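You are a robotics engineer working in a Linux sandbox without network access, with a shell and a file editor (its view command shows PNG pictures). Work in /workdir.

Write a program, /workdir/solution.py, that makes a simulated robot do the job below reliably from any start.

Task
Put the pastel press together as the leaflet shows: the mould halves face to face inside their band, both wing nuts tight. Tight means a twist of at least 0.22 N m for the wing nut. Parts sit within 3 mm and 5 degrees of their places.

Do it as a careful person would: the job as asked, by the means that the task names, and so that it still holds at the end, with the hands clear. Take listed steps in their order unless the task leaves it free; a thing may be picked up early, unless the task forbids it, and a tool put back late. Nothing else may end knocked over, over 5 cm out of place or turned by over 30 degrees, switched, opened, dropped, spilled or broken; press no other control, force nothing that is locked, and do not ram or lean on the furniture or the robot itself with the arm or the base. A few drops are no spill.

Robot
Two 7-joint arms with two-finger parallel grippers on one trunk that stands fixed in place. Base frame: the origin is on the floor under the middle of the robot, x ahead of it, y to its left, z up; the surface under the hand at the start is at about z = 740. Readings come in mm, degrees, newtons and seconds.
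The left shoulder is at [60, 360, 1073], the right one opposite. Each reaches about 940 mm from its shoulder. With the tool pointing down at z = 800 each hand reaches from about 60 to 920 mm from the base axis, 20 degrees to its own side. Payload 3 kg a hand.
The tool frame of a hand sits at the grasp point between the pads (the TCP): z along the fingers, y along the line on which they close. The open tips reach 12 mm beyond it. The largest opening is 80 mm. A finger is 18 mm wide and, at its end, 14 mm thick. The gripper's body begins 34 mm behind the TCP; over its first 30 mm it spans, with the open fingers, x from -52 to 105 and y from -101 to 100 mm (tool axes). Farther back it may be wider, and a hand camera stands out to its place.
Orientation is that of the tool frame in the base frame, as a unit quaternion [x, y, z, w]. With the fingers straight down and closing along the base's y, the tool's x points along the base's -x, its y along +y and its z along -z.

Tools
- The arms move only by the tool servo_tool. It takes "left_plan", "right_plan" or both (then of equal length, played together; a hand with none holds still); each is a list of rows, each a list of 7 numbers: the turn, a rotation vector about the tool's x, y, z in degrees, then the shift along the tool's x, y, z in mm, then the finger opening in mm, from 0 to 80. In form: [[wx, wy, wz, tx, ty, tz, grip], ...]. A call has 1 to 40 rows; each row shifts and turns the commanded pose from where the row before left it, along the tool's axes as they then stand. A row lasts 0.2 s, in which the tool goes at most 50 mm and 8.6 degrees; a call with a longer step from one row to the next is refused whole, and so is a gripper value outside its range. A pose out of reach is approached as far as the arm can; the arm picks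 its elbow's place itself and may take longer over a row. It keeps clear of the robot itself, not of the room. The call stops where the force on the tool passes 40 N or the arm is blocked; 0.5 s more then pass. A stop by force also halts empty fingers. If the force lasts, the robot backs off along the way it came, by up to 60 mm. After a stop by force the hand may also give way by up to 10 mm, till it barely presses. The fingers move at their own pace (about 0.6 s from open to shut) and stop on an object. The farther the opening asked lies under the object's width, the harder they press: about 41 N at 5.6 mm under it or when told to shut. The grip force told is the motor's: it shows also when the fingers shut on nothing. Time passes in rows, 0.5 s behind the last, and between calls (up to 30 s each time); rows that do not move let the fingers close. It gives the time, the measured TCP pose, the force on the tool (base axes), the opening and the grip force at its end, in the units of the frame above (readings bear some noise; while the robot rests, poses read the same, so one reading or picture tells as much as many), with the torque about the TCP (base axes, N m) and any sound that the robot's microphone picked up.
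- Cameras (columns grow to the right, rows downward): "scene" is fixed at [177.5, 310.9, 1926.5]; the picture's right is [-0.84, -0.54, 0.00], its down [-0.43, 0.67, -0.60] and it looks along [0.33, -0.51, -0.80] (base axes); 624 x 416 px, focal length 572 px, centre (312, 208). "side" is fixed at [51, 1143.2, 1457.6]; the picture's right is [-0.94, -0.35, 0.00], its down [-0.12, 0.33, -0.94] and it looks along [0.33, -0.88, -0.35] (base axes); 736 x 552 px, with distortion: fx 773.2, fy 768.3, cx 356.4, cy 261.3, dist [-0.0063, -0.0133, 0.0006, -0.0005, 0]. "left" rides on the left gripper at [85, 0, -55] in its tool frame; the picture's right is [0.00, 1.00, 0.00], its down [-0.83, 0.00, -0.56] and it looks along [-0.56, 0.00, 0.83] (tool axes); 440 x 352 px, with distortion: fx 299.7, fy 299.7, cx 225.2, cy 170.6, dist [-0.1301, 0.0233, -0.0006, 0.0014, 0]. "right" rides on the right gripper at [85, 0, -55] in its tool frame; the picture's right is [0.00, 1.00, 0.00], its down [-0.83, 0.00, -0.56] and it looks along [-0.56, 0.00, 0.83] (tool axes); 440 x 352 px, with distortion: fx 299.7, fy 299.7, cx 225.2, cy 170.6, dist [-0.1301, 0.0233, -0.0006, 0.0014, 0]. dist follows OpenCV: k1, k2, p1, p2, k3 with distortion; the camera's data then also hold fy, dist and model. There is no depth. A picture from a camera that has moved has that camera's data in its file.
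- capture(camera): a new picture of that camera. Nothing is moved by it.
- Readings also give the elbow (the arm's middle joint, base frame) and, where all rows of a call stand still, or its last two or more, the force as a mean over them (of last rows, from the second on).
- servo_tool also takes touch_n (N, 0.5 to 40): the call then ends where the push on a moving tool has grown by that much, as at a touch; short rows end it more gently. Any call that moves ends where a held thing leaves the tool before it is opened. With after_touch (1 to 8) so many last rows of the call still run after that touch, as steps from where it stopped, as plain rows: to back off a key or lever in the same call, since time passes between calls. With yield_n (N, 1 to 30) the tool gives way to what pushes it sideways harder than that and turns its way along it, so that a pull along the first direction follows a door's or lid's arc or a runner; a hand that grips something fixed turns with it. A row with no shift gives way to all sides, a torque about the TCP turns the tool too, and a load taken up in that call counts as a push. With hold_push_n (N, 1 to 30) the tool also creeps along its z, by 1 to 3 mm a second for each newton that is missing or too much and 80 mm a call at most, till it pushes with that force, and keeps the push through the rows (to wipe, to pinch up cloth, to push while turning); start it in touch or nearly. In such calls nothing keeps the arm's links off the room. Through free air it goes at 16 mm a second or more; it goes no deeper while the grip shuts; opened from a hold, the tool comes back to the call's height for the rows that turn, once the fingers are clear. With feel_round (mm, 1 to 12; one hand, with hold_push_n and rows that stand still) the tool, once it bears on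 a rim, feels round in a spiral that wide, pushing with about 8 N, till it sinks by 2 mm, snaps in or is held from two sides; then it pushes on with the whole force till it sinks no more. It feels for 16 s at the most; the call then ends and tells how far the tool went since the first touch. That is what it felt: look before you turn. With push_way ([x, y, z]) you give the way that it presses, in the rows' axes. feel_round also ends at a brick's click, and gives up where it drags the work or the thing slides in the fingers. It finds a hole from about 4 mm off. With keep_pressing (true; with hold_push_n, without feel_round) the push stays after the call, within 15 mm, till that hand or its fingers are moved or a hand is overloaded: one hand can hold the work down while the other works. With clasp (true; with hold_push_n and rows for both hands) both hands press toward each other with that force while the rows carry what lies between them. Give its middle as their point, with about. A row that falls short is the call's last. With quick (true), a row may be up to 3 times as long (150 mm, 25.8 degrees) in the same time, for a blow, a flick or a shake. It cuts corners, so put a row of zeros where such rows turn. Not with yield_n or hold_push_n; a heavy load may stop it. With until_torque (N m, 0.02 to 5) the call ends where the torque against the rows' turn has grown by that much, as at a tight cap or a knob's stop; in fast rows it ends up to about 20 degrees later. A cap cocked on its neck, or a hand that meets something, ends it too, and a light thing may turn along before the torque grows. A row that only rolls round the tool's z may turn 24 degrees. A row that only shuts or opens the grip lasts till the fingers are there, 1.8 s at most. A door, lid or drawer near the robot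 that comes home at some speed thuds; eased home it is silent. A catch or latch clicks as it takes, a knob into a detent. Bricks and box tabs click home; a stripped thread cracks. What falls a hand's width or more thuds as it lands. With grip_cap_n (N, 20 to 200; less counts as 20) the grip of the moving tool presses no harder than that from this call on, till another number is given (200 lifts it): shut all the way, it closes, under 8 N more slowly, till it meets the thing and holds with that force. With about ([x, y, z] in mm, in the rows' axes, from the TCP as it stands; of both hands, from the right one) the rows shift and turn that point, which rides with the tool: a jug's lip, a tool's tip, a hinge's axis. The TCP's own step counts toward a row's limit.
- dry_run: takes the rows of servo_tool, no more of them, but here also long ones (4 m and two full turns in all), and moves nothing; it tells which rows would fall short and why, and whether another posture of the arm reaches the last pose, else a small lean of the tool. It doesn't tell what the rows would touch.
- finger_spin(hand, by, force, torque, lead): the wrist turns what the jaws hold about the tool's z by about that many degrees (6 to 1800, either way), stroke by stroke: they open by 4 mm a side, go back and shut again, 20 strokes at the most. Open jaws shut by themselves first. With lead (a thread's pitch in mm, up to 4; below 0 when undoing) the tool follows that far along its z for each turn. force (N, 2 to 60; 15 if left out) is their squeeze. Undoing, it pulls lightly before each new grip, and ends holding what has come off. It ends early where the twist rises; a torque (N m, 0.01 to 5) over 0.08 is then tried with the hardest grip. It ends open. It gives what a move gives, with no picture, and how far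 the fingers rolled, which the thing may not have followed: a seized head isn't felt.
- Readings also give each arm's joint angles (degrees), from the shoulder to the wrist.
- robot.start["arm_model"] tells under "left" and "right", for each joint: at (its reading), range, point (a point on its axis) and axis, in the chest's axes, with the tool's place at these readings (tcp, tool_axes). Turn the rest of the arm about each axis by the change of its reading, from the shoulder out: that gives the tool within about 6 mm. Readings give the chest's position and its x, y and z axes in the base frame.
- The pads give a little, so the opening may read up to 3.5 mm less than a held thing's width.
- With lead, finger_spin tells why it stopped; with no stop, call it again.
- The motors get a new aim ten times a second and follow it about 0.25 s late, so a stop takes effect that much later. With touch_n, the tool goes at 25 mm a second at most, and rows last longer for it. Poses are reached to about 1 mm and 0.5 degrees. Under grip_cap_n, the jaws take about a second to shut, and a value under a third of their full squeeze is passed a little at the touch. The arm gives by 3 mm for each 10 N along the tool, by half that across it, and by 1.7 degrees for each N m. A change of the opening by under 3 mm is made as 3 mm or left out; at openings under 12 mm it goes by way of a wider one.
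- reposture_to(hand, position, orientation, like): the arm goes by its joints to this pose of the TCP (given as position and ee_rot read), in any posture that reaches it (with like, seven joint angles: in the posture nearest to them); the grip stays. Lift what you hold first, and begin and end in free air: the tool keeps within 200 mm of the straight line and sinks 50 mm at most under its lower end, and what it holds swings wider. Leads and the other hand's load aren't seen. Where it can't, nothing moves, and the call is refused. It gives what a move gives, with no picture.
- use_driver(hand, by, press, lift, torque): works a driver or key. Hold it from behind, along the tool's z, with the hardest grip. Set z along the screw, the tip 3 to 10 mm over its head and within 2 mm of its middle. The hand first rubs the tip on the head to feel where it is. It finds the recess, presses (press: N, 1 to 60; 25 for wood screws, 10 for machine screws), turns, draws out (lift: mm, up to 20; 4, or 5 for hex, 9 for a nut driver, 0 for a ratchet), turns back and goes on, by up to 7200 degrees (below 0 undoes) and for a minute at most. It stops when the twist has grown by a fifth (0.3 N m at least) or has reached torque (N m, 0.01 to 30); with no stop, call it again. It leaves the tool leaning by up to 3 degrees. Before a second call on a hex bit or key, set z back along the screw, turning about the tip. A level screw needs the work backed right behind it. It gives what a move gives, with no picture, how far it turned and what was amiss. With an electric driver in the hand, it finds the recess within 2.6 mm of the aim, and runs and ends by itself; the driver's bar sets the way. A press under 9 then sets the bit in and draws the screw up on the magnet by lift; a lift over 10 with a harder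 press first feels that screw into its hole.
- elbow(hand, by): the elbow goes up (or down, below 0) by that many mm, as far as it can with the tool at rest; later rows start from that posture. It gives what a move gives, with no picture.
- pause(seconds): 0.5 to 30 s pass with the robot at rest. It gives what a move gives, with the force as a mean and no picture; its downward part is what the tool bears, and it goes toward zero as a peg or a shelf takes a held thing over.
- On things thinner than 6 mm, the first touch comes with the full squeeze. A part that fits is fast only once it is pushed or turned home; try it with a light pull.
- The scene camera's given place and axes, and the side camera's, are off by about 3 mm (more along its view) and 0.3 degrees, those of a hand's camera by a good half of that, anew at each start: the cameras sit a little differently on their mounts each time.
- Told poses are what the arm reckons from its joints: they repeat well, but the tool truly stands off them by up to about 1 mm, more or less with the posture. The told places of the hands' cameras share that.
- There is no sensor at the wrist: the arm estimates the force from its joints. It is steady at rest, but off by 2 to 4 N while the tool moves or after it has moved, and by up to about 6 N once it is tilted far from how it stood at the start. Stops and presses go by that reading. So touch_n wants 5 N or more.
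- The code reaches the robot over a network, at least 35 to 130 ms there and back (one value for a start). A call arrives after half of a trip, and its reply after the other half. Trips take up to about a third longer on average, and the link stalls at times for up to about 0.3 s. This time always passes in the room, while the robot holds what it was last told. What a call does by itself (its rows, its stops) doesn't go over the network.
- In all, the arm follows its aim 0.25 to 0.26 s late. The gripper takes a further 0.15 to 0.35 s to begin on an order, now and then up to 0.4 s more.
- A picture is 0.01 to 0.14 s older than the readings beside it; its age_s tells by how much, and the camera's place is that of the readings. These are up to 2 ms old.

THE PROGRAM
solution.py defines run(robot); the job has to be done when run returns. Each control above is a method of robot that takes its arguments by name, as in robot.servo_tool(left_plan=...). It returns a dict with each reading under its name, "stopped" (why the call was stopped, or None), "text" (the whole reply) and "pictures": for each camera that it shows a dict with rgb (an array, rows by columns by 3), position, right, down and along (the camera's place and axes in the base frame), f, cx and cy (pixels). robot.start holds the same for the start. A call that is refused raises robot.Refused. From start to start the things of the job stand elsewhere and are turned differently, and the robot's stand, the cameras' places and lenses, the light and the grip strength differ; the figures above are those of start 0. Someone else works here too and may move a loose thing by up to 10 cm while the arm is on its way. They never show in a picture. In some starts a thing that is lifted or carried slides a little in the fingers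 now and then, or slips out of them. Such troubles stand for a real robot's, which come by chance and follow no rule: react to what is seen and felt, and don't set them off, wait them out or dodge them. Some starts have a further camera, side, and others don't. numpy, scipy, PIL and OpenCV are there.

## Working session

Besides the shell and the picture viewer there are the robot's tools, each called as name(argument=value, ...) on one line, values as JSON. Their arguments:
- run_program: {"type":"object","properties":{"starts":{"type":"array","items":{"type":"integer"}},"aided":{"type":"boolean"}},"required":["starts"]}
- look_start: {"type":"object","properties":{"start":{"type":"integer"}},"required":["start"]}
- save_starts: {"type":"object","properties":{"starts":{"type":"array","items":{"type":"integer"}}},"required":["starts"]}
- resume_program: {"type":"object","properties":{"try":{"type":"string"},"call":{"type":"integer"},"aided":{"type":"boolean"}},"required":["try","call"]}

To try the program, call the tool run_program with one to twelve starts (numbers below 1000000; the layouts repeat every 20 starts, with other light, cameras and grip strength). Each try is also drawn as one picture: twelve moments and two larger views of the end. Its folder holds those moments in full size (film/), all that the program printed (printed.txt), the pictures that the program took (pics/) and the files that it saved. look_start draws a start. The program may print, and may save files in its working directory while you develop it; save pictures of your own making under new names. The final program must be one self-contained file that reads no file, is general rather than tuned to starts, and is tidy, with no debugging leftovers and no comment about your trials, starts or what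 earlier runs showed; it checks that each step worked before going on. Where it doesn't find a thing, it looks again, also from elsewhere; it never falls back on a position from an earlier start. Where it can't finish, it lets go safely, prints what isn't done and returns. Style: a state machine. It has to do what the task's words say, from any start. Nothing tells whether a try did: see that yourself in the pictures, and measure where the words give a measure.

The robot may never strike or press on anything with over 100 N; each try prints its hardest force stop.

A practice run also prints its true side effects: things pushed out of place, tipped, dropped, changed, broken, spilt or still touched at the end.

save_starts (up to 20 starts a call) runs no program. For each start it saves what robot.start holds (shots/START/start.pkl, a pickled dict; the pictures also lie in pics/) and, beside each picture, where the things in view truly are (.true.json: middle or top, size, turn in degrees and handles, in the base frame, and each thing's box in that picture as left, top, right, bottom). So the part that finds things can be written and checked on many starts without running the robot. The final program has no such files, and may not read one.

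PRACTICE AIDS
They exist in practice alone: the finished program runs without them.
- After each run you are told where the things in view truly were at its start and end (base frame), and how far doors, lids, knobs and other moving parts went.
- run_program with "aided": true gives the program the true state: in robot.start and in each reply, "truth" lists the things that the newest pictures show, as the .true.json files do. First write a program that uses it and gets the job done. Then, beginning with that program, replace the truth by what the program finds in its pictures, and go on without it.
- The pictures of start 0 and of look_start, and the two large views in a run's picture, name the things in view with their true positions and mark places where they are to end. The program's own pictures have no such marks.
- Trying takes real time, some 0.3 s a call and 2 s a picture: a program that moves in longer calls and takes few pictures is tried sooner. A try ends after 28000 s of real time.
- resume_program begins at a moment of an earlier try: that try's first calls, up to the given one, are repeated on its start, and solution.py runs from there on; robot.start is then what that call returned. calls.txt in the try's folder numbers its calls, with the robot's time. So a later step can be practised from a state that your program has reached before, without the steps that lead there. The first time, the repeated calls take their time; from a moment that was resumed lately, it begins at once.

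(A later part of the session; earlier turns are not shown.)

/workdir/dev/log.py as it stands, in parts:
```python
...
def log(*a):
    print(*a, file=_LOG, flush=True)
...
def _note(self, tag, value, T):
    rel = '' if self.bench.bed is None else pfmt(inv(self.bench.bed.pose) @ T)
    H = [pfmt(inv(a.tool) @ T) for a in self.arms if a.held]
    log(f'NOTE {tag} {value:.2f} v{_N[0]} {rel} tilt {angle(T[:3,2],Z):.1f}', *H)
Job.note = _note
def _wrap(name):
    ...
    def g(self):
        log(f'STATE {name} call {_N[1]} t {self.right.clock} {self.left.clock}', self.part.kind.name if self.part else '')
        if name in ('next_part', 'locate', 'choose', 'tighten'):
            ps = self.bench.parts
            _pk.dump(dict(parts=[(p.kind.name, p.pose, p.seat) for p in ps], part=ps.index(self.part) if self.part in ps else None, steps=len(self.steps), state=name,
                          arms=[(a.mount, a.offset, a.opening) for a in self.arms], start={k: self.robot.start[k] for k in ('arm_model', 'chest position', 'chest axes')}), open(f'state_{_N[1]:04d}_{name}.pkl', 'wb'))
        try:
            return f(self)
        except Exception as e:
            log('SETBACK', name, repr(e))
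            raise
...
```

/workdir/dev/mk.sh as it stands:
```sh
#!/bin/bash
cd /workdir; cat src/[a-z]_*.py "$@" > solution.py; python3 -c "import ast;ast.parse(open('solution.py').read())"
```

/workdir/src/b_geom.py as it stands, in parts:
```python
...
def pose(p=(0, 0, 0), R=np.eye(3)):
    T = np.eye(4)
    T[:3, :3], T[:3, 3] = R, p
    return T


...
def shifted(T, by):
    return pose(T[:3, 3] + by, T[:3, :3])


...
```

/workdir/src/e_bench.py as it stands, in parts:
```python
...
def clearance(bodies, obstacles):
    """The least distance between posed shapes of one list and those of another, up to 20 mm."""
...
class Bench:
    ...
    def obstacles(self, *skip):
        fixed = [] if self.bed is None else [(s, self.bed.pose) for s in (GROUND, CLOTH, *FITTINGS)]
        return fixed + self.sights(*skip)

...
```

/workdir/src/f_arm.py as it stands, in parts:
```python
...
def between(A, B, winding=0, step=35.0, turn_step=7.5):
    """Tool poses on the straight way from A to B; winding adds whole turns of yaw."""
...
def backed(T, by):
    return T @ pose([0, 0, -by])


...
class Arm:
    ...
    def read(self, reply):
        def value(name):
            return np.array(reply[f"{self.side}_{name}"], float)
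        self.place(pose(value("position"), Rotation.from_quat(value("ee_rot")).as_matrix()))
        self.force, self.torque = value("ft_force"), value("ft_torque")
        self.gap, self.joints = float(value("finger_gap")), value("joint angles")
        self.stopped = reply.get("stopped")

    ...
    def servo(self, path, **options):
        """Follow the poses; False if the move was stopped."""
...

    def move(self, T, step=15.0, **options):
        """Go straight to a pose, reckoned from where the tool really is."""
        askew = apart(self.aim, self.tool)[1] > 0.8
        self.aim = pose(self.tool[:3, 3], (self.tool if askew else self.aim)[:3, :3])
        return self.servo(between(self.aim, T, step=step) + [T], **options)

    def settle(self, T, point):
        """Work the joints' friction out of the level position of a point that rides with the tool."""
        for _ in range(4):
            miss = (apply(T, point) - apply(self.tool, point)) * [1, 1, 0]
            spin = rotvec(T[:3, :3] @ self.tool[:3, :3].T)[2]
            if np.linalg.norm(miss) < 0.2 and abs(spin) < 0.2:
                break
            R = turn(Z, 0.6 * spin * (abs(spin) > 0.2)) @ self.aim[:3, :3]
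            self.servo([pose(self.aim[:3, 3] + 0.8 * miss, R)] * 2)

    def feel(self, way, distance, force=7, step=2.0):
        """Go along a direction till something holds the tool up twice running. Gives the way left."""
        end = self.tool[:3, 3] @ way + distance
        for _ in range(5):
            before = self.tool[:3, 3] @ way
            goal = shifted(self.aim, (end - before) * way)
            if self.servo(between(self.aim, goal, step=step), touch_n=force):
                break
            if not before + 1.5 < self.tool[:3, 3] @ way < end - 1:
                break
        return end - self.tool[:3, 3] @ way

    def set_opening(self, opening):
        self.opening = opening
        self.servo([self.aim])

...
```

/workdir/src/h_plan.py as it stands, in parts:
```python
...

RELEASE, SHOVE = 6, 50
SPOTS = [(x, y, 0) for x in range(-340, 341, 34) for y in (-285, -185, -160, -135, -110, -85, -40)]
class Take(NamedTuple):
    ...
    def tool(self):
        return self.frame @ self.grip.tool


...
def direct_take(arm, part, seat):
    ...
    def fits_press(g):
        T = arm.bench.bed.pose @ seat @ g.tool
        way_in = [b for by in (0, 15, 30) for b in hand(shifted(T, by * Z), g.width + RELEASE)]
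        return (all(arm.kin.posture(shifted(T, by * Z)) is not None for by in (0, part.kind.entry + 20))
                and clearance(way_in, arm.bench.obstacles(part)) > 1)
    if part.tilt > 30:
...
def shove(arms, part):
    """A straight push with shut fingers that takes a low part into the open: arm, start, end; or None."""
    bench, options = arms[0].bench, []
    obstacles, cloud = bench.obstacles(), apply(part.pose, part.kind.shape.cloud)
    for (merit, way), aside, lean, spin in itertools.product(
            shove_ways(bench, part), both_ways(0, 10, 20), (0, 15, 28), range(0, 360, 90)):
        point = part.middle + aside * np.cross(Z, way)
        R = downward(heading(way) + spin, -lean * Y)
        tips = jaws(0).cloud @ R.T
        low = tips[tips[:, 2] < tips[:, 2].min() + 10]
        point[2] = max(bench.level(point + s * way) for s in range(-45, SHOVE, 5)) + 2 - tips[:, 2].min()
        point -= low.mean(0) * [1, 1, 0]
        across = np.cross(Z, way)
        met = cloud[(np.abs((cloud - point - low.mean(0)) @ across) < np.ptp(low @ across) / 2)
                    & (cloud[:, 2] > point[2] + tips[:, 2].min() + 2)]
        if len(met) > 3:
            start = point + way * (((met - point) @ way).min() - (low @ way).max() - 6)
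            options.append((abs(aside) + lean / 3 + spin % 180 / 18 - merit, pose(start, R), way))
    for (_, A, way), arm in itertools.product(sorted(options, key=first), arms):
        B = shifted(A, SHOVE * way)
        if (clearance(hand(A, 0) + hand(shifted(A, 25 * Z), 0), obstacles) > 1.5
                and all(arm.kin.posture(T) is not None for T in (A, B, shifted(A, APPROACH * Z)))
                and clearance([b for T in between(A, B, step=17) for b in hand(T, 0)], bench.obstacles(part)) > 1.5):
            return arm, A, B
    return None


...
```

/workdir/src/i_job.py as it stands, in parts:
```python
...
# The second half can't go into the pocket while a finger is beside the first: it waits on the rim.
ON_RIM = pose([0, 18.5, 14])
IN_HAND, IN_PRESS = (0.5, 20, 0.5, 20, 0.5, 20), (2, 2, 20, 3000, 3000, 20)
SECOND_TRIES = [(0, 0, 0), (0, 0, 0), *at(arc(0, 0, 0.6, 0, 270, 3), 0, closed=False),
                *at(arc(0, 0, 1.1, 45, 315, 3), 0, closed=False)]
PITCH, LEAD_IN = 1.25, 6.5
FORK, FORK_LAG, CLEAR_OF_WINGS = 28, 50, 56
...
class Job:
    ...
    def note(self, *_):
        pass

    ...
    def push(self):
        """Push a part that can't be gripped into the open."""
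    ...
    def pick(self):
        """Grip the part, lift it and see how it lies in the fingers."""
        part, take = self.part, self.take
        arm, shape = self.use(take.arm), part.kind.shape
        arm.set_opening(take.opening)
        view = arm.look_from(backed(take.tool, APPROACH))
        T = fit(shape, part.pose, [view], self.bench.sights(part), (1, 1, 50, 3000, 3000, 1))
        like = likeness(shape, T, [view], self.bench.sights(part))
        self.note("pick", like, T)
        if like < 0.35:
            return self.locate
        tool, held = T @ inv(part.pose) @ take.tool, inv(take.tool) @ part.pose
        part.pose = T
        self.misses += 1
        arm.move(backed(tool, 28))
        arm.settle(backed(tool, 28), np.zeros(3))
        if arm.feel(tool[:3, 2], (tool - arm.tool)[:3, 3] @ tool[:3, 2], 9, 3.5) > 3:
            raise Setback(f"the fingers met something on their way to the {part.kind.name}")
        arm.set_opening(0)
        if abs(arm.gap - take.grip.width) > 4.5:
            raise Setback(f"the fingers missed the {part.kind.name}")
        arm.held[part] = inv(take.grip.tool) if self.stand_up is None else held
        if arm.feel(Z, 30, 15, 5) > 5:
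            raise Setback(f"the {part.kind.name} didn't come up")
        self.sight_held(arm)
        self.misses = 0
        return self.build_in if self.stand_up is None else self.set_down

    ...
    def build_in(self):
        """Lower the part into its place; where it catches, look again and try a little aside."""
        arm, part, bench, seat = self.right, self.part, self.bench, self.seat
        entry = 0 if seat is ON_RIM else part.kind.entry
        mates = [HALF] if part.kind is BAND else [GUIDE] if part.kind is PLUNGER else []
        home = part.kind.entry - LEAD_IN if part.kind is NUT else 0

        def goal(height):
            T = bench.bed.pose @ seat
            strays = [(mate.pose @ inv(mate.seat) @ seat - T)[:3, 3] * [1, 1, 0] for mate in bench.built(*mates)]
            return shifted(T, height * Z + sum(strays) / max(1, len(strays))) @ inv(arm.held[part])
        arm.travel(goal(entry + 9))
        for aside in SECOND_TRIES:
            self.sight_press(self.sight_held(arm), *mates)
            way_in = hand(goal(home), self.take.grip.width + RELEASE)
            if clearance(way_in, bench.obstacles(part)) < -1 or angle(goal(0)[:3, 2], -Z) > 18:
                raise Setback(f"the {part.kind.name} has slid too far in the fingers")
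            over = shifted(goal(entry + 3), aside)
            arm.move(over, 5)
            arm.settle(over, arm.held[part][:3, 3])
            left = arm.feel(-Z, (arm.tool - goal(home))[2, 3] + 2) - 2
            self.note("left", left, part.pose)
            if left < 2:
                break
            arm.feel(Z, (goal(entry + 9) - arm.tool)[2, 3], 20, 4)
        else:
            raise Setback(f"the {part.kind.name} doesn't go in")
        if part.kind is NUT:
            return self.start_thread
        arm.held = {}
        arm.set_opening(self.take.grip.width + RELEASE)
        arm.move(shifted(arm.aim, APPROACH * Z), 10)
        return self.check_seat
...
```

```bash
cd /workdir && cat > dev/lg.sh <<'E'
#!/bin/bash
# lg.sh RUNGLOB [from-call] [to-call] [all]
cat /workdir/runs/$1*/log.txt | grep -v "look v" | awk -v a=${2:-0} -v b=${3:-99999} '/^STATE/{c=$4} /^  \[/{c=substr($1,2)+0} c>=a && c<=b' | { [ -n "$4" ] && cat || grep -v "^  \["; } | sed 's/ err \[[^]]*\] \[[^]]*\]//; s/\[ */[/g; s/  */ /g; s/array//g; s/(right hand): the force on the tool changed by as much as was asked.*/touch/; s/\([0-9]\.[0-9]\)[0-9]/\1/g; s/^NOTE //; s/^STATE /> /' | cut -c1-200
E
sed -i "s/log(f'NOTE {tag} {value:.2f} v/log(f'NOTE {tag} {value*100:.0f} v/; s/ t {self.right.clock} {self.left.clock}'/'/" dev/log.py; dev/lg.sh 020 0 150
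```

```text
> survey call 0 t 0.0 0.0 
found mould half 0.6 v12 [-224.6 20.9 0.9] rv [-0. 0. -179.4] tilt 0.0
found mould half 0.6 v12 [-299.2 -20.7 -0.3] rv [-0.0 -0. 74.0] tilt 0.0
found band 0.7 v12 [-254.8 -168.5 0.3] rv [-0. -0. -94.8] tilt 0.0
found guide 0.6 v12 [-0.2 -144.7 7.6] rv [-0. -0. -179.9] tilt 0.0
found plunger 0.6 v12 [52.8 -89.4 0.7] rv [-0. 0. 114.1] tilt 0.0
found plunger 0.6 v12 [361.5 -115.2 -0.1] rv [-0. 0. 105.6] tilt 0.0
found plunger 0.6 v12 [260.1 -117.8 0.9] rv [-0. 0. 98.3] tilt 0.0
found bar 0.7 v12 [255.1 -50.0 -0.0] rv [-0. -0. -179.7] tilt 0.0
found wing nut 0.6 v12 [164.8 -157.6 9.2] rv [71.9 -68.0 -69.7] tilt 90.8
found wing nut 0.6 v12 [354.4 0.1 7.5] rv [57.9 78.4 86.9] tilt 85.4
> next_part call 28 t 47.6 20.5 
> locate call 28 t 47.6 20.5 mould half
locate 0.7 v14 [-224.8 21.4 -0.6] rv [-0. -0. -179.4] tilt 0.0
> choose call 32 t 82.2 20.5 mould half
> pick call 32 t 82.2 20.5 mould half
pick 0.6 v15 [-224.3 21.4 -0.5] rv [-0. 0. -179.5] tilt 0.0
hand 0.7 v16 [-224.2 20.4 29.2] rv [0.0 -0.5 -179.4] tilt 0.4 [-15.7 -8.7 54.6] rv [-0.2 -179.8 0.4]
> build_in call 44 t 103.2 20.5 mould half
hand 0.7 v17 [-0.2 -0.1 22.5] rv [0.3 -0.5 -179.8] tilt 0.4 [-15.6 -8.6 54.8] rv [-0.1 -179.7 0.6]
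left 6.2 v17 [0.5 0.7 14.0] rv [-0.9 -0.1 179.9] tilt 0.6 [-15.6 -8.6 54.8] rv [-0.1 -179.7 0.6]
hand 0.7 v18 [0.8 -0.4 22.6] rv [-0.3 0.3 179.9] tilt 0.3 [-15.6 -8.6 54.9] rv [-0.1 -179.6 0.6]
left -0.1 v18 [0.1 0.4 7.9] rv [0.5 0.0 179.9] tilt 0.4 [-15.6 -8.6 54.9] rv [-0.1 -179.6 0.6]
> check_seat call 64 t 132.2 20.5 mould half
seat 0.6 v19 [0.2 0.3 7.7] rv [0.2 -0.2 179.6] tilt 0.2
> tick_off call 65 t 132.2 20.5 mould half
PRINT mould half is in
> next_part call 65 t 132.2 20.5 mould half
> locate call 65 t 132.2 20.5 mould half
locate 0.7 v21 [-300.3 -20.2 -0.6] rv [-0.0 -0. 74.4] tilt 0.0
> choose call 69 t 143.3 20.5 mould half
> push call 69 t 143.3 20.5 mould half
> locate call 74 t 186.2 20.5 mould half
locate 0.7 v23 [-279.5 9.2 -0.2] rv [-0.0 -0. 91.6] tilt 0.0
> choose call 78 t 195.2 20.5 mould half
> push call 78 t 195.2 20.5 mould half
> locate call 83 t 238.4 20.5 mould half
locate 0.6 v25 [-296.1 42.4 -0.8 ] rv [-0.0 -0.0 84.0] tilt 0.0
> choose call 87 t 246.6 20.5 mould half
> push call 87 t 246.6 20.5 mould half
> locate call 92 t 292.9 20.5 mould half
locate 0.7 v27 [-320.4 59.7 -0.5] rv [-0.0 -0.0 75.8 ] tilt 0.0
> choose call 96 t 300.0 20.5 mould half
> push call 96 t 300.0 20.5 mould half
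> locate call 101 t 343.1 20.5 mould half
locate 0.7 v29 [-340.0 74.6 -0.5] rv [-0.0 -0. 27.9] tilt 0.0
> choose call 105 t 350.0 20.5 mould half
> push call 105 t 350.0 20.5 mould half
> locate call 111 t 386.7 404.2 mould half
locate 0.1 v31 [-379.1 94.7 -11.1] rv [-0.0 -0. 55.8] tilt 0.0
> search call 115 t 386.7 412.7 mould half
search 0.1 v32 [-364.5 107.2 -2.9] rv [-0.0 -0. 58.9] tilt 0.0
> survey call 117 t 386.7 416.9 mould half
found band 0.7 v43 [-255.4 -168.2 0.1] rv [0. -0.0 -94.8] tilt 0.0
found guide 0.6 v43 [-1.0 -145.2 8.3] rv [-0.0 0.0 179.9] tilt 0.0
found plunger 0.6 v43 [51.8 -90.2 1.5] rv [-0.0 0. 92.4] tilt 0.0
found plunger 0.6 v43 [360.2 -116.8 0.2] rv [-0.0 -0. 77.1] tilt 0.0
found plunger 0.6 v43 [258.7 -118.7 0.4] rv [-0.0 -0. 91.3] tilt 0.0
found bar 0.7 v43 [254.7 -51.2 0.2] rv [-0.0 0.0 179.8 ] tilt 0.0
found wing nut 0.5 v43 [163.4 -155.1 8.0] rv [57.2 -75.8 -55.7] tilt 90.0
found wing nut 0.5 v43 [352.4 1.1 8.6] rv [44.9 87.4 70.4] tilt 90.0
> next_part call 142 t 460.6 433.8 mould half
> survey call 142 t 460.6 433.8 mould half
```

View /workdir/runs/020_start0/film.png

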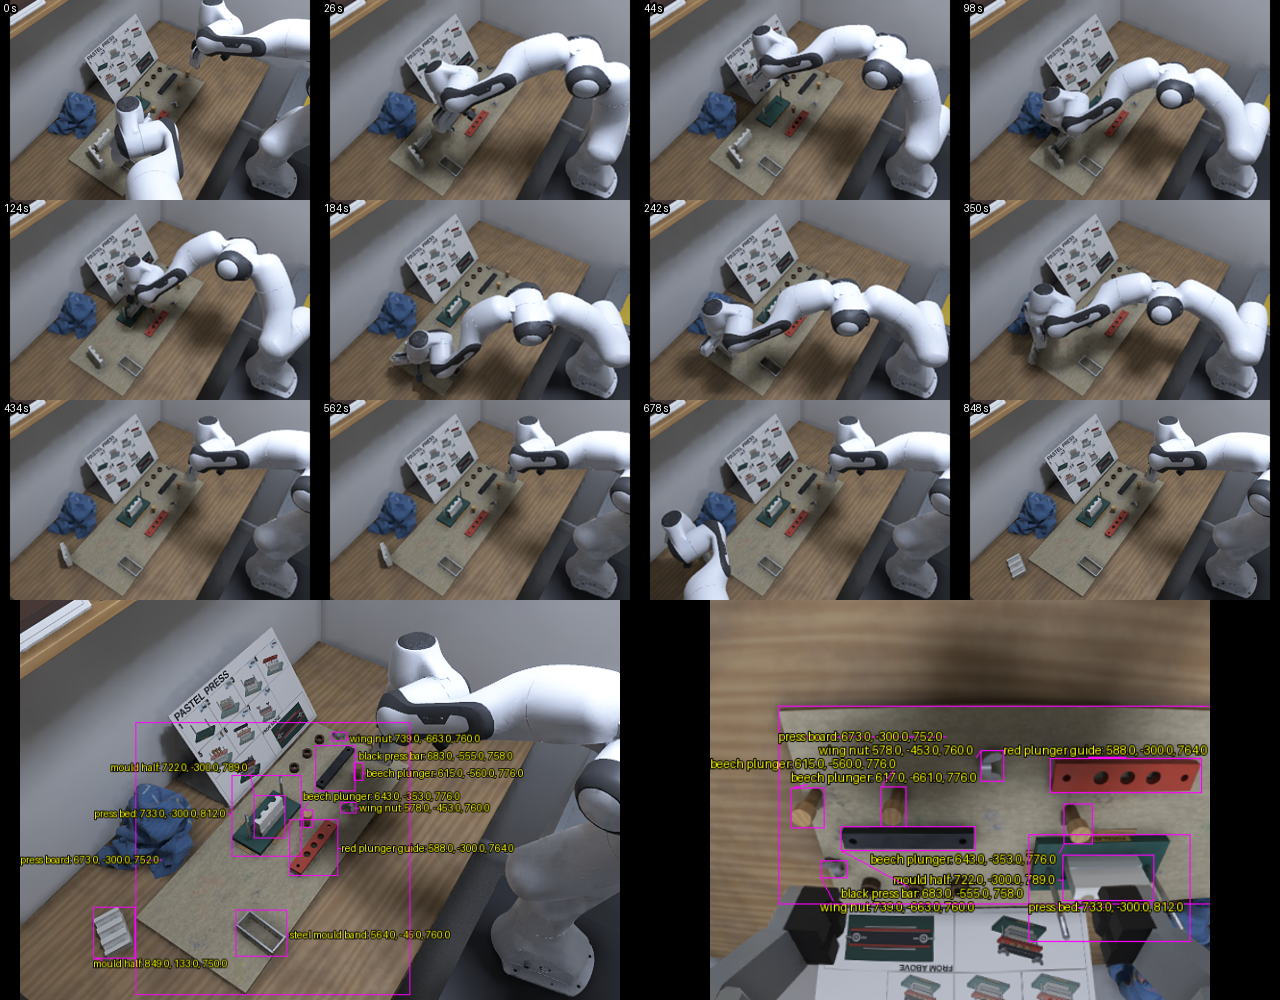

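```bash
cd /workdir && grep -E "^  \[(3[3-9]|4[0-9]|5[0-9]|6[0-4])\]" runs/020*/log.txt | grep -v look | sed 's/\[ */[/g; s/  */ /g; s/ Tq.*gap/ gap/; s/(right hand): the force on the tool changed by as much as was asked.*/touch/' | cut -c1-190
```

```text
 [33] r n1 -> [743.2 -87.7 883.6] yaw -89.84 lean [6.16 0.01] err [0.11 -0.54 0.22] [0.16 -0.01 0.16] F [1.3 2.9 -0.9] gap 32.5 
 [34] r n30 -> [744.9 -89.3 851. ] yaw 90.89 lean [0.08 0.08] err [0.05 0.09 0.98] [0.08 0.08 0.24] F [1. 0.1 -2.6] gap 32.5 
 [36] r n3 -> [745.1 -89.3 832.9] yaw 90.89 lean [0.08 0.08] err [0.28 0.55 -0.26] [0.08 0.09 0.31] F [0.6 2.6 0.8] gap 32.5 
 [37] r n2 -> [745.1 -89.4 832.7] yaw 90.32 lean [0.08 0.08] err [0.5 0.88 -0.46] [0.08 0.09 -0.07] F [0.4 2.7 0.3] gap 32.5 
 [38] r n2 -> [745.1 -89.4 832.8] yaw 90.32 lean [0.08 0.08] err [0.72 1.24 -0.36] [0.08 0.09 -0.23] F [0.5 2.7 0.3] gap 32.5 
 [39] r n2 -> [744.9 -90.9 833.1] yaw 90.89 lean [0.08 0.08] err [0.74 0.1 -0.06] [0.08 0.09 0.18] F [0.8 1. -0.3] gap 32.5 
 [40] r n2 -> [744.8 -89.6 832.6] yaw 90.89 lean [0.08 0.08] err [0.7 0.55 -0.56] [0.08 0.09 0.37] F [2.2 0.5 -1.3] gap 32.5 
 [41] r n8 {'touch_n': 9} -> [745.5 -89.8 806. ] yaw 90.89 lean [0.08 0.08] err [1.4 0.35 0.29] [0.08 0.09 0.37] F [1.6 1.1 0.4] gap 32.5 
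 [42] r n1 -> [745.5 -89.9 805.9] yaw 90.49 lean [0.08 0.08] err [1.4 0.25 0.19] [0.08 0.09 -0.04] F [2.6 0.5 -0.9] gap 17.7 
 [43] r n6 {'touch_n': 15} -> [744.4 -90.1 835.3] yaw 90.49 lean [-0.08 0.08] err [0.3 0.05 -0.41] [-0.08 0.09 -0.04] F [1.4 -0.3 -1.8] gap 17.7 
 [45] r n31 -> [724.2 -313.8 828.9] yaw 90.08 lean [0. 0.] err [0.41 0.7 -0.38] [-0.12 0.27 0.07] F [2.4 1.3 -1.8] gap 17.7 
 [47] r n3 -> [723.8 -314.7 824.1] yaw 90.16 lean [0.16 -0.49] err [-0.19 0.81 0.54] [-0.11 -0.08 -0. ] F [2.8 4.5 -2.1] gap 17.7 
 [48] r n2 -> [724.6 -315.8 823.6] yaw 90.16 lean [0.16 -0.49] err [0.52 0.28 0.04] [-0.11 -0.08 -0. ] F [1.5 4.3 -1.6] gap 17.7 
 [49] r n2 -> [724.3 -314.7 823.2] yaw 90.16 lean [0.16 -0.49] err [0.77 1.06 -0.36] [-0.11 -0.08 -0. ] F [1.8 3.8 -1.6] gap 17.7 
 [50] r n2 -> [723.2 -315.2 823.7] yaw 90.16 lean [0.16 -0.49] err [-0.02 1.12 0.14] [-0.11 -0.08 -0. ] F [2.6 3.6 -2.3] gap 17.7 
 [51] r n2 -> [723.8 -316.2 823.5] yaw 90.16 lean [0.16 -0.49] err [0.01 0.29 -0.06] [-0.11 -0.08 -0. ] F [2.2 2.6 -1.8] gap 17.7 
 [52] r n6 {'touch_n': 7} -> [724.8 -315.8 821. ] yaw 90.16 lean [0.16 -0.49] err [1.01 0.69 8.37] [-0.11 -0.08 -0. ] F [2.1 4.3 -1.4] gap 17.7 ["stopped in row 5 touch
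 [53] r n5 {'touch_n': 7} -> [724.7 -315.5 820.8] yaw 90.16 lean [-0.32 -0.49] err [-0.1 0.3 8.24] [-0.49 -0. -0. ] F [1.3 3.4 -0.4] gap 17.7 ["stopped in row 4 touch
 [54] r n3 {'touch_n': 20} -> [724. -316.2 829.6] yaw 90.16 lean [0.08 -0.24] err [-0.7 -0.7 0.04] [0.4 0.24 0. ] F [1. 1.8 -2.8] gap 17.7 
 [56] r n3 -> [724.7 -314.6 823.3] yaw 90.16 lean [0.81 -0.32] err [0.69 0.57 -0.27] [0.43 0.11 -0.02] F [0.1 1.5 0.6] gap 17.7 
 [57] r n2 -> [723.8 -315.3 823.1] yaw 90.16 lean [0.81 -0.32] err [0.26 0.65 -0.47] [0.43 0.11 -0.02] F [1.9 2.2 -0.3] gap 17.7 
 [58] r n2 -> [724.6 -315.9 823.9] yaw 90.16 lean [0.81 -0.32] err [0.82 0.27 0.33] [0.43 0.11 -0.02] F [2.1 3.2 -1.1] gap 17.7 
 [59] r n2 -> [723.9 -315.1 823.5] yaw 90.16 lean [0.81 -0.32] err [0.51 0.81 -0.07] [0.43 0.11 -0.02] F [2.3 2.5 -1.4] gap 17.7 
 [60] r n2 -> [723.9 -315.1 823.5] yaw 90.16 lean [0.81 -0.32] err [0.34 1.19 -0.07] [0.43 0.11 -0.02] F [2.2 2.4 -1.5] gap 17.7 
 [61] r n6 {'touch_n': 7} -> [724.6 -315.7 820.3] yaw 90.16 lean [0.81 -0.32] err [1.04 0.59 7.65] [0.43 0.11 -0.02] F [1.2 0.9 -1.9] gap 17.7 ["stopped in row 5 touch
 [62] r n4 {'touch_n': 7} -> [724.5 -315.6 814.4] yaw 90.16 lean [0.73 -0.4 ] err [-0.1 0.1 1.83] [-0.08 -0.08 -0. ] F [1.3 2.9 -0.3] gap 17.7 
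 [63] r n1 -> [724.2 -315.9 813.4] yaw 90.16 lean [0.97 -0.32] err [-0.4 -0.2 0.83] [0.16 0. 0. ] F [0.9 1.6 0.5] gap 23.7 
 [64] r n6 -> [723.9 -315.6 857.6] yaw 90.16 lean [0.97 -0.32] err [-0.7 0.1 0.03] [0.16 0. 0. ] F [1.6 1.5 -3.4] gap 23.7 
```

```bash
cd /workdir && python3 - <<'E'
s=open('src/f_arm.py').read()
i=s.index('    def move(self'); j=s.index('    def feel(self')
s=s[:i]+'''    def move(self, T, step=15.0):
        """Go straight to a pose, reckoned from where the tool really is."""
        self.aim = self.tool
        self.servo(between(self.aim, T, step=step) + [T])

    def feel_round(self):
        """Search for the hole in a small spiral, with a light push."""
        self.servo([self.aim] * 2, hold_push_n=8, feel_round=3, push_way=[*map(float, -self.aim[2, :3])])
        self.aim = self.tool

'''+s[j:]
open('src/f_arm.py','w').write(s)
s=open('src/h_plan.py').read()
s=s.replace("RELEASE, SHOVE = 6, 50","RELEASE, SHOVE = 5, 50").replace("and clearance(way_in, arm.bench.obstacles(part)) > 1)","and clearance(way_in, arm.bench.obstacles(part)) > 0.5)")
s=s.replace('''    for (merit, way), aside, lean''','''    if np.ptp(cloud[:, 2]) > 35:
        return None
    for (merit, way), aside, lean''')
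open('src/h_plan.py','w').write(s)
s=open('src/i_job.py').read()
s=s.replace("ON_RIM = pose([0, 18.5, 14])","ON_RIM = pose([0, 19.5, 14])")
i=s.index('SECOND_TRIES = '); j=s.index('PITCH, LEAD_IN')
s=s[:i]+s[j:]
s=s.replace('''        arm.move(backed(tool, 28))
        arm.settle(backed(tool, 28), np.zeros(3))
''','''        for distance in (33, 27):
            arm.move(backed(tool, distance))
''')
s=s.replace("for aside in SECOND_TRIES:","for _ in range(4):")
s=s.replace('''            over = shifted(goal(entry + 3), aside)
            arm.move(over, 5)
            arm.settle(over, arm.held[part][:3, 3])
            left = arm.feel(-Z, (arm.tool - goal(home))[2, 3] + 2) - 2
            self.note("left", left, part.pose)
            if left < 2:
                break
''','''            for height in (6, 2.5):
                arm.move(goal(entry + height))
            if arm.slide_in(goal(home)[2, 3]):
                break
''')
s=s.replace("entry + 9","entry + 11").replace("look again and try a little aside","lift it and look again")
open('src/i_job.py','w').write(s)
s=open('src/f_arm.py').read()
i=s.index('    def feel_round(self'); j=s.index('    def feel(self')
s=s[:i]+s[j:]
s=s.replace('''    def set_opening(self''','''    def slide_in(self, level):
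        """Lower the tool to a level; where the held part catches, feel round for its hole."""
        for tries_left in (2, 1, 0):
            if self.feel(-Z, self.tool[2, 3] - level + 2) < 4:
                return True
            caught = self.tool[2, 3]
            if tries_left:
                self.servo([self.aim] * 2, hold_push_n=10, feel_round=3, push_way=[*map(float, -self.aim[2, :3])])
                self.aim = self.tool
            if self.tool[2, 3] > caught - 1.5:
                break
        return False

    def set_opening(self''')
open('src/f_arm.py','w').write(s)
E
dev/mk.sh dev/log.py
```

```text
(no output)
```

run_program(starts=[0])

```text
start 0: the program ran to its end; ended at 2030 s after 1015 calls; force stops 0; side effects: none; picture: runs/021_start0/film.png
truly, at the start (base frame, mm): mould half middle [743.0, -75.0, 781.0], turned 90.0 degrees; mould half middle [715.0, 11.0, 781.0], turned -16.0 degrees; steel mould band middle [564.0, -45.0, 760.0], turned 175.0 degrees; red plunger guide middle [588.0, -300.0, 764.0], turned -90.0 degrees; beech plunger middle [643.0, -353.0, 776.0], turned -161.0 degrees; beech plunger middle [617.0, -661.0, 776.0], turned 65.0 degrees; beech plunger middle [615.0, -560.0, 776.0], turned 37.0 degrees; black press bar middle [683.0, -555.0, 758.0], turned -90.0 degrees; wing nut middle [575.0, -453.0, 760.0], turned -179.0 degrees; wing nut middle [737.0, -664.0, 760.0], turned 19.0 degrees; press board middle [673.0, -300.0, 752.0], turned -90.0 degrees; press bed middle [733.0, -300.0, 812.0], turned -90.0 degrees
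truly, at the end (base frame, mm): mould half middle [721.0, -301.0, 789.0], turned 90.0 degrees; mould half middle [744.0, -301.0, 789.0], turned -90.0 degrees; steel mould band middle [733.0, -301.0, 794.0], turned -89.0 degrees; red plunger guide middle [732.0, -301.0, 824.0], turned 90.0 degrees; beech plunger middle [733.0, -270.0, 819.0], turned 108.0 degrees; beech plunger middle [733.0, -331.0, 819.0], turned -21.0 degrees; beech plunger middle [732.0, -300.0, 819.0], turned -53.0 degrees; black press bar middle [733.0, -301.0, 856.0], turned -89.0 degrees; wing nut middle [733.0, -231.0, 868.0], turned 148.0 degrees; wing nut middle [547.0, -200.0, 762.0], turned -100.0 degrees; press board middle [673.0, -300.0, 752.0], turned -90.0 degrees; press bed middle [733.0, -301.0, 812.0], turned -90.0 degrees
setback in pick: the bar isn't in the fingers as it should be
setback in pick: there is no clear way
setback in pick: there is no clear way
setback in build_in: the wing nut doesn't go in
setback in build_in: the wing nut doesn't go in
setback in build_in: the wing nut doesn't go in
setback in build_in: the wing nut doesn't go in
setback in build_in: the wing nut doesn't go in
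setback in build_in: the wing nut doesn't go in
setback in build_in: the wing nut doesn't go in
setback in build_in: the wing nut doesn't go in
setback in build_in: the wing nut doesn't go in
setback in build_in: the wing nut doesn't go in
setback in build_in: the wing nut doesn't go in
setback in build_in: the wing nut doesn't go in
not done: a wing nut is not in its place
not done: 2 of the wing nuts not proved tight
```

```bash
cd /workdir; sed -i 's/s\/\\(\[0-9\]\\.\[0-9\]\\)\[0-9\]\/\\1\/g;/s\/\\([0-9]\\.[0-9]\\)[0-9]\/\\1\/g; s\/ rv \\[[^]]*\\]\/\/;/' dev/lg.sh; dev/lg.sh 021 60 520 | grep -vE "^> (choose|tick|next|locate|check)|PRINT|^locate|^pick" | cut -c1-120 | sed -n 1,140p
```

```text
hand 66 v22 [-300.4 -20.4 30.0] tilt 0.1 [-15.4 -8.9 53.7 ] rv [0.1 179.9 0.1]
> build_in call 62 mould half
hand 77 v23 [0. 19.2 23.9] tilt 0.4 [-15.2 -9.0 53.6] rv [-0.2 -180. -0.2]
seat 80 v24 [-0.2 20.3 14.8] tilt 0.1
> join call 71 mould half
seat 68 v25 [0.3 -0.2 7.6] tilt 0.1
> pick call 89 band
hand 67 v29 [-255.7 -168.7 30.0] tilt 0.1 [-14.6 -0.0 15.6] rv [179.9 0.1 0.0]
> build_in call 98 band
hand 64 v30 [0.0 -0.5 78.7] tilt 0.3 [-14.7 -0.1 15.7] rv [179.9 0.1 -0. ]
seat 80 v31 [0.6 -0.2 34.7 ] tilt 0.0
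> pick call 110 guide
hand 86 v35 [-0.7 -145.0 37.7] tilt 0.2 [-0.1 -0.0 13.1 ] rv [-180. -0.2 -0.3]
> build_in call 119 guide
hand 80 v36 [-0.5 0.0 133.5 ] tilt 0.3 [-0.1 -0.1 13.1] rv [-179.9 -0.2 -0.2]
seat 85 v37 [0.0 -0.3 68.1] tilt 0.2
> pick call 132 plunger
hand 77 v41 [51.8 -89.1 30.0] tilt 0.2 [-1.1 0.0 50.1] rv [-127.2 -127.2 0.2]
> build_in call 141 plunger
hand 72 v42 [-31.1 -0.9 87.8] tilt 0.2 [-1.3 0.1 50.5] rv [-127.1 -127.1 0.5 ]
seat 59 v43 [-30.3 -0.7 43.0] tilt 0.2
> pick call 153 plunger
hand 70 v47 [259.8 -117.8 30.2] tilt 0.3 [-2.0 -0.0 50.4] rv [127.1 127.1 0.4 ]
> build_in call 162 plunger
hand 71 v48 [1.3 0.6 90.2] tilt 0.8 [-2.1 -0.0 50.7] rv [-127.2 -127.2 0.0]
seat 59 v49 [0.5 -0.2 43.2] tilt 0.4
> pick call 175 plunger
hand 66 v53 [361.3 -115.6 30.3] tilt 0.1 [-1.3 -0.5 50.2] rv [-126.9 -126.9 -0.1]
> build_in call 184 plunger
hand 72 v54 [31.1 -0.9 89.8] tilt 0.5 [-1.3 -0.5 50.3] rv [-126.7 -126.7 -0.1]
seat 57 v55 [30.6 0.0 43.2] tilt 0.3
> pick call 196 bar
hand 29 v59 [255.7 -50.9 28.0] tilt 0.4 [-0.2 -0.0 15.3] rv [179.9 0.3 0.2]
SETBACK pick Setback("the bar isn't in the fingers as it should be")
> recover call 205 bar
hand 39 v60 [-204.4 -109.6 15. ] tilt 0.3 [-0.7 -0.0 15.3] rv [-179.9 -0.3 -0.1]
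> pick call 216 bar
hand 36 v64 [-203.5 -109.8 28.2] tilt 0.2 [-0.0 -0.0 14.7] rv [0.0 -179.8 0.0]
> build_in call 225 bar
hand 33 v65 [-1.5 -0.8 133.8] tilt 1.0 [1.3 -0.1 14.7] rv [-0.0 -178.7 0.0]
seat 58 v66 [2.8 0.3 92.4] tilt 0.1
> pick call 241 wing nut
SETBACK pick Setback('there is no clear way')
> recover call 243 wing nut
> pick call 247 wing nut
SETBACK pick Setback('there is no clear way')
> recover call 249 wing nut
> pick call 253 wing nut
hand 80 v76 [163.8 -155.9 37.9] tilt 89.6 [-14.0 -0.1 10.6] rv [-68.5 92.9 -47.9]
> set_down call 263 wing nut
hand 71 v77 [-105.3 -182.5 18.4] tilt 17.2 [-13.3 -0.1 10.2] rv [-68.7 93.3 -47.6]
> pick call 274 wing nut
hand 68 v81 [-103.6 -184.1 30.3] tilt 0.6 [0.7 -0.1 15.7] rv [-127.0 127.1 -0.2 ]
> build_in call 283 wing nut
hand 76 v82 [-69.7 0.9 132.1] tilt 0.1 [0.5 -0.1 15.8] rv [-127.0 127.1 -0.0]
> start_thread call 289 wing nut
> run_down call 296 wing nut
straddle 67 v83 [-69.8 -0.1 114.3] tilt 0.1
twist 0 v83 [-69.8 -0.1 114.3] tilt 0.0
twist 6 v83 [-69.8 -0.1 114.3] tilt 0.0
twist 8 v83 [-69.8 -0.1 114.3] tilt 0.0
twist 1 v83 [-69.8 -0.1 114.3] tilt 0.0
twist 1 v83 [-69.8 -0.1 114.3] tilt 0.0
twist 3 v83 [-69.8 -0.1 114.3] tilt 0.0
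twist 3 v83 [-69.8 -0.1 114.3] tilt 0.0
twist -1 v83 [-69.8 -0.1 114.3] tilt 0.0
twist 3 v83 [-69.8 -0.1 114.3] tilt 0.0
twist 2 v83 [-69.8 -0.1 114.3] tilt 0.0
twist 2 v83 [-69.8 -0.1 114.3] tilt 0.0
twist 4 v83 [-69.8 -0.1 114.3] tilt 0.0
twist 4 v83 [-69.8 -0.1 114.3] tilt 0.0
twist 8 v83 [-69.8 -0.1 114.3] tilt 0.0
twist 126 v83 [-69.8 -0.1 114.3] tilt 0.0
seat 74 v84 [-71.9 0.0 108.0] tilt 0.1
> pick call 390 wing nut
hand 72 v88 [353.3 -0.5 38.5] tilt 89.3 [-14.6 -0.0 6.7] rv [-90.7 66.9 -75.2]
> set_down call 399 wing nut
hand 74 v89 [-100.8 -171.4 23.9] tilt 90.0 [-14.3 0. 6.5] rv [-90.6 66.6 -75.5]
> pick call 410 wing nut
hand 74 v93 [-99.7 -173.0 38.5] tilt 89.2 [-13.6 -0.0 10.3] rv [-98.6 73.0 -68.3]
> set_down call 419 wing nut
hand 72 v94 [-105.1 -183.0 18.5] tilt 17.4 [-12.9 -0.0 9.8] rv [-98.8 73.0 -68.2]
> pick call 430 wing nut
hand 73 v98 [-103.4 -183.0 30.7] tilt 0.9 [0.6 0.0 15.5] rv [-127.0 126.8 -1.1]
> build_in call 439 wing nut
hand 80 v99 [70.6 -0.2 132.5] tilt 0.5 [0.8 0.0 15.4] rv [-127.3 127.1 -0.5]
hand 80 v100 [71.0 -1.0 132.9] tilt 3.5 [1.9 0.0 15.3] rv [125.7 -125.5 -3. ]
hand 80 v101 [70.8 1.1 132.4] tilt 1.0 [2.1 0.0 15.3] rv [125.2 -124.9 -3.9]
hand 80 v102 [70.2 1.5 132.7] tilt 0.7 [2.2 0.0 15.3] rv [125.0 -124.7 -4.4]
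SETBACK build_in Setback("the wing nut doesn't go in")
> recover call 468 wing nut
hand 72 v103 [-102.2 -185.5 15.4] tilt 1.1 [2.4 0.1 15.3] rv [124.4 -124.0 -5.2]
> pick call 479 wing nut
hand 71 v107 [-101.5 -186.2 29.9] tilt 0.8 [0.1 -0.1 15.4] rv [-126.5 126.7 -0.9]
> build_in call 488 wing nut
hand 79 v108 [70.6 0.6 133.0] tilt 0.5 [0.4 -0.2 15.4 ] rv [-126.5 126.9 -0.0]
hand 79 v109 [70.4 0.9 132.1] tilt 0.8 [0.6 -0.3 15.3] rv [-126.8 127.3 1.0]
hand 79 v110 [71.1 1.7 132.0] tilt 2.4 [1.5 -0.3 15.2] rv [125.8 -126.4 -4.0]
hand 79 v111 [70.2 1.3 132.4] tilt 3.1 [2.6 -0.3 15.1] rv [124.1 -124.7 -7.7]
SETBACK build_in Setback("the wing nut doesn't go in")
> recover call 517 wing nut
hand 74 v112 [-102.5 -186.0 14.6] tilt 3.2 [3.3 -0.3 15.1] rv [122.5 -123.0 -10.7]
```

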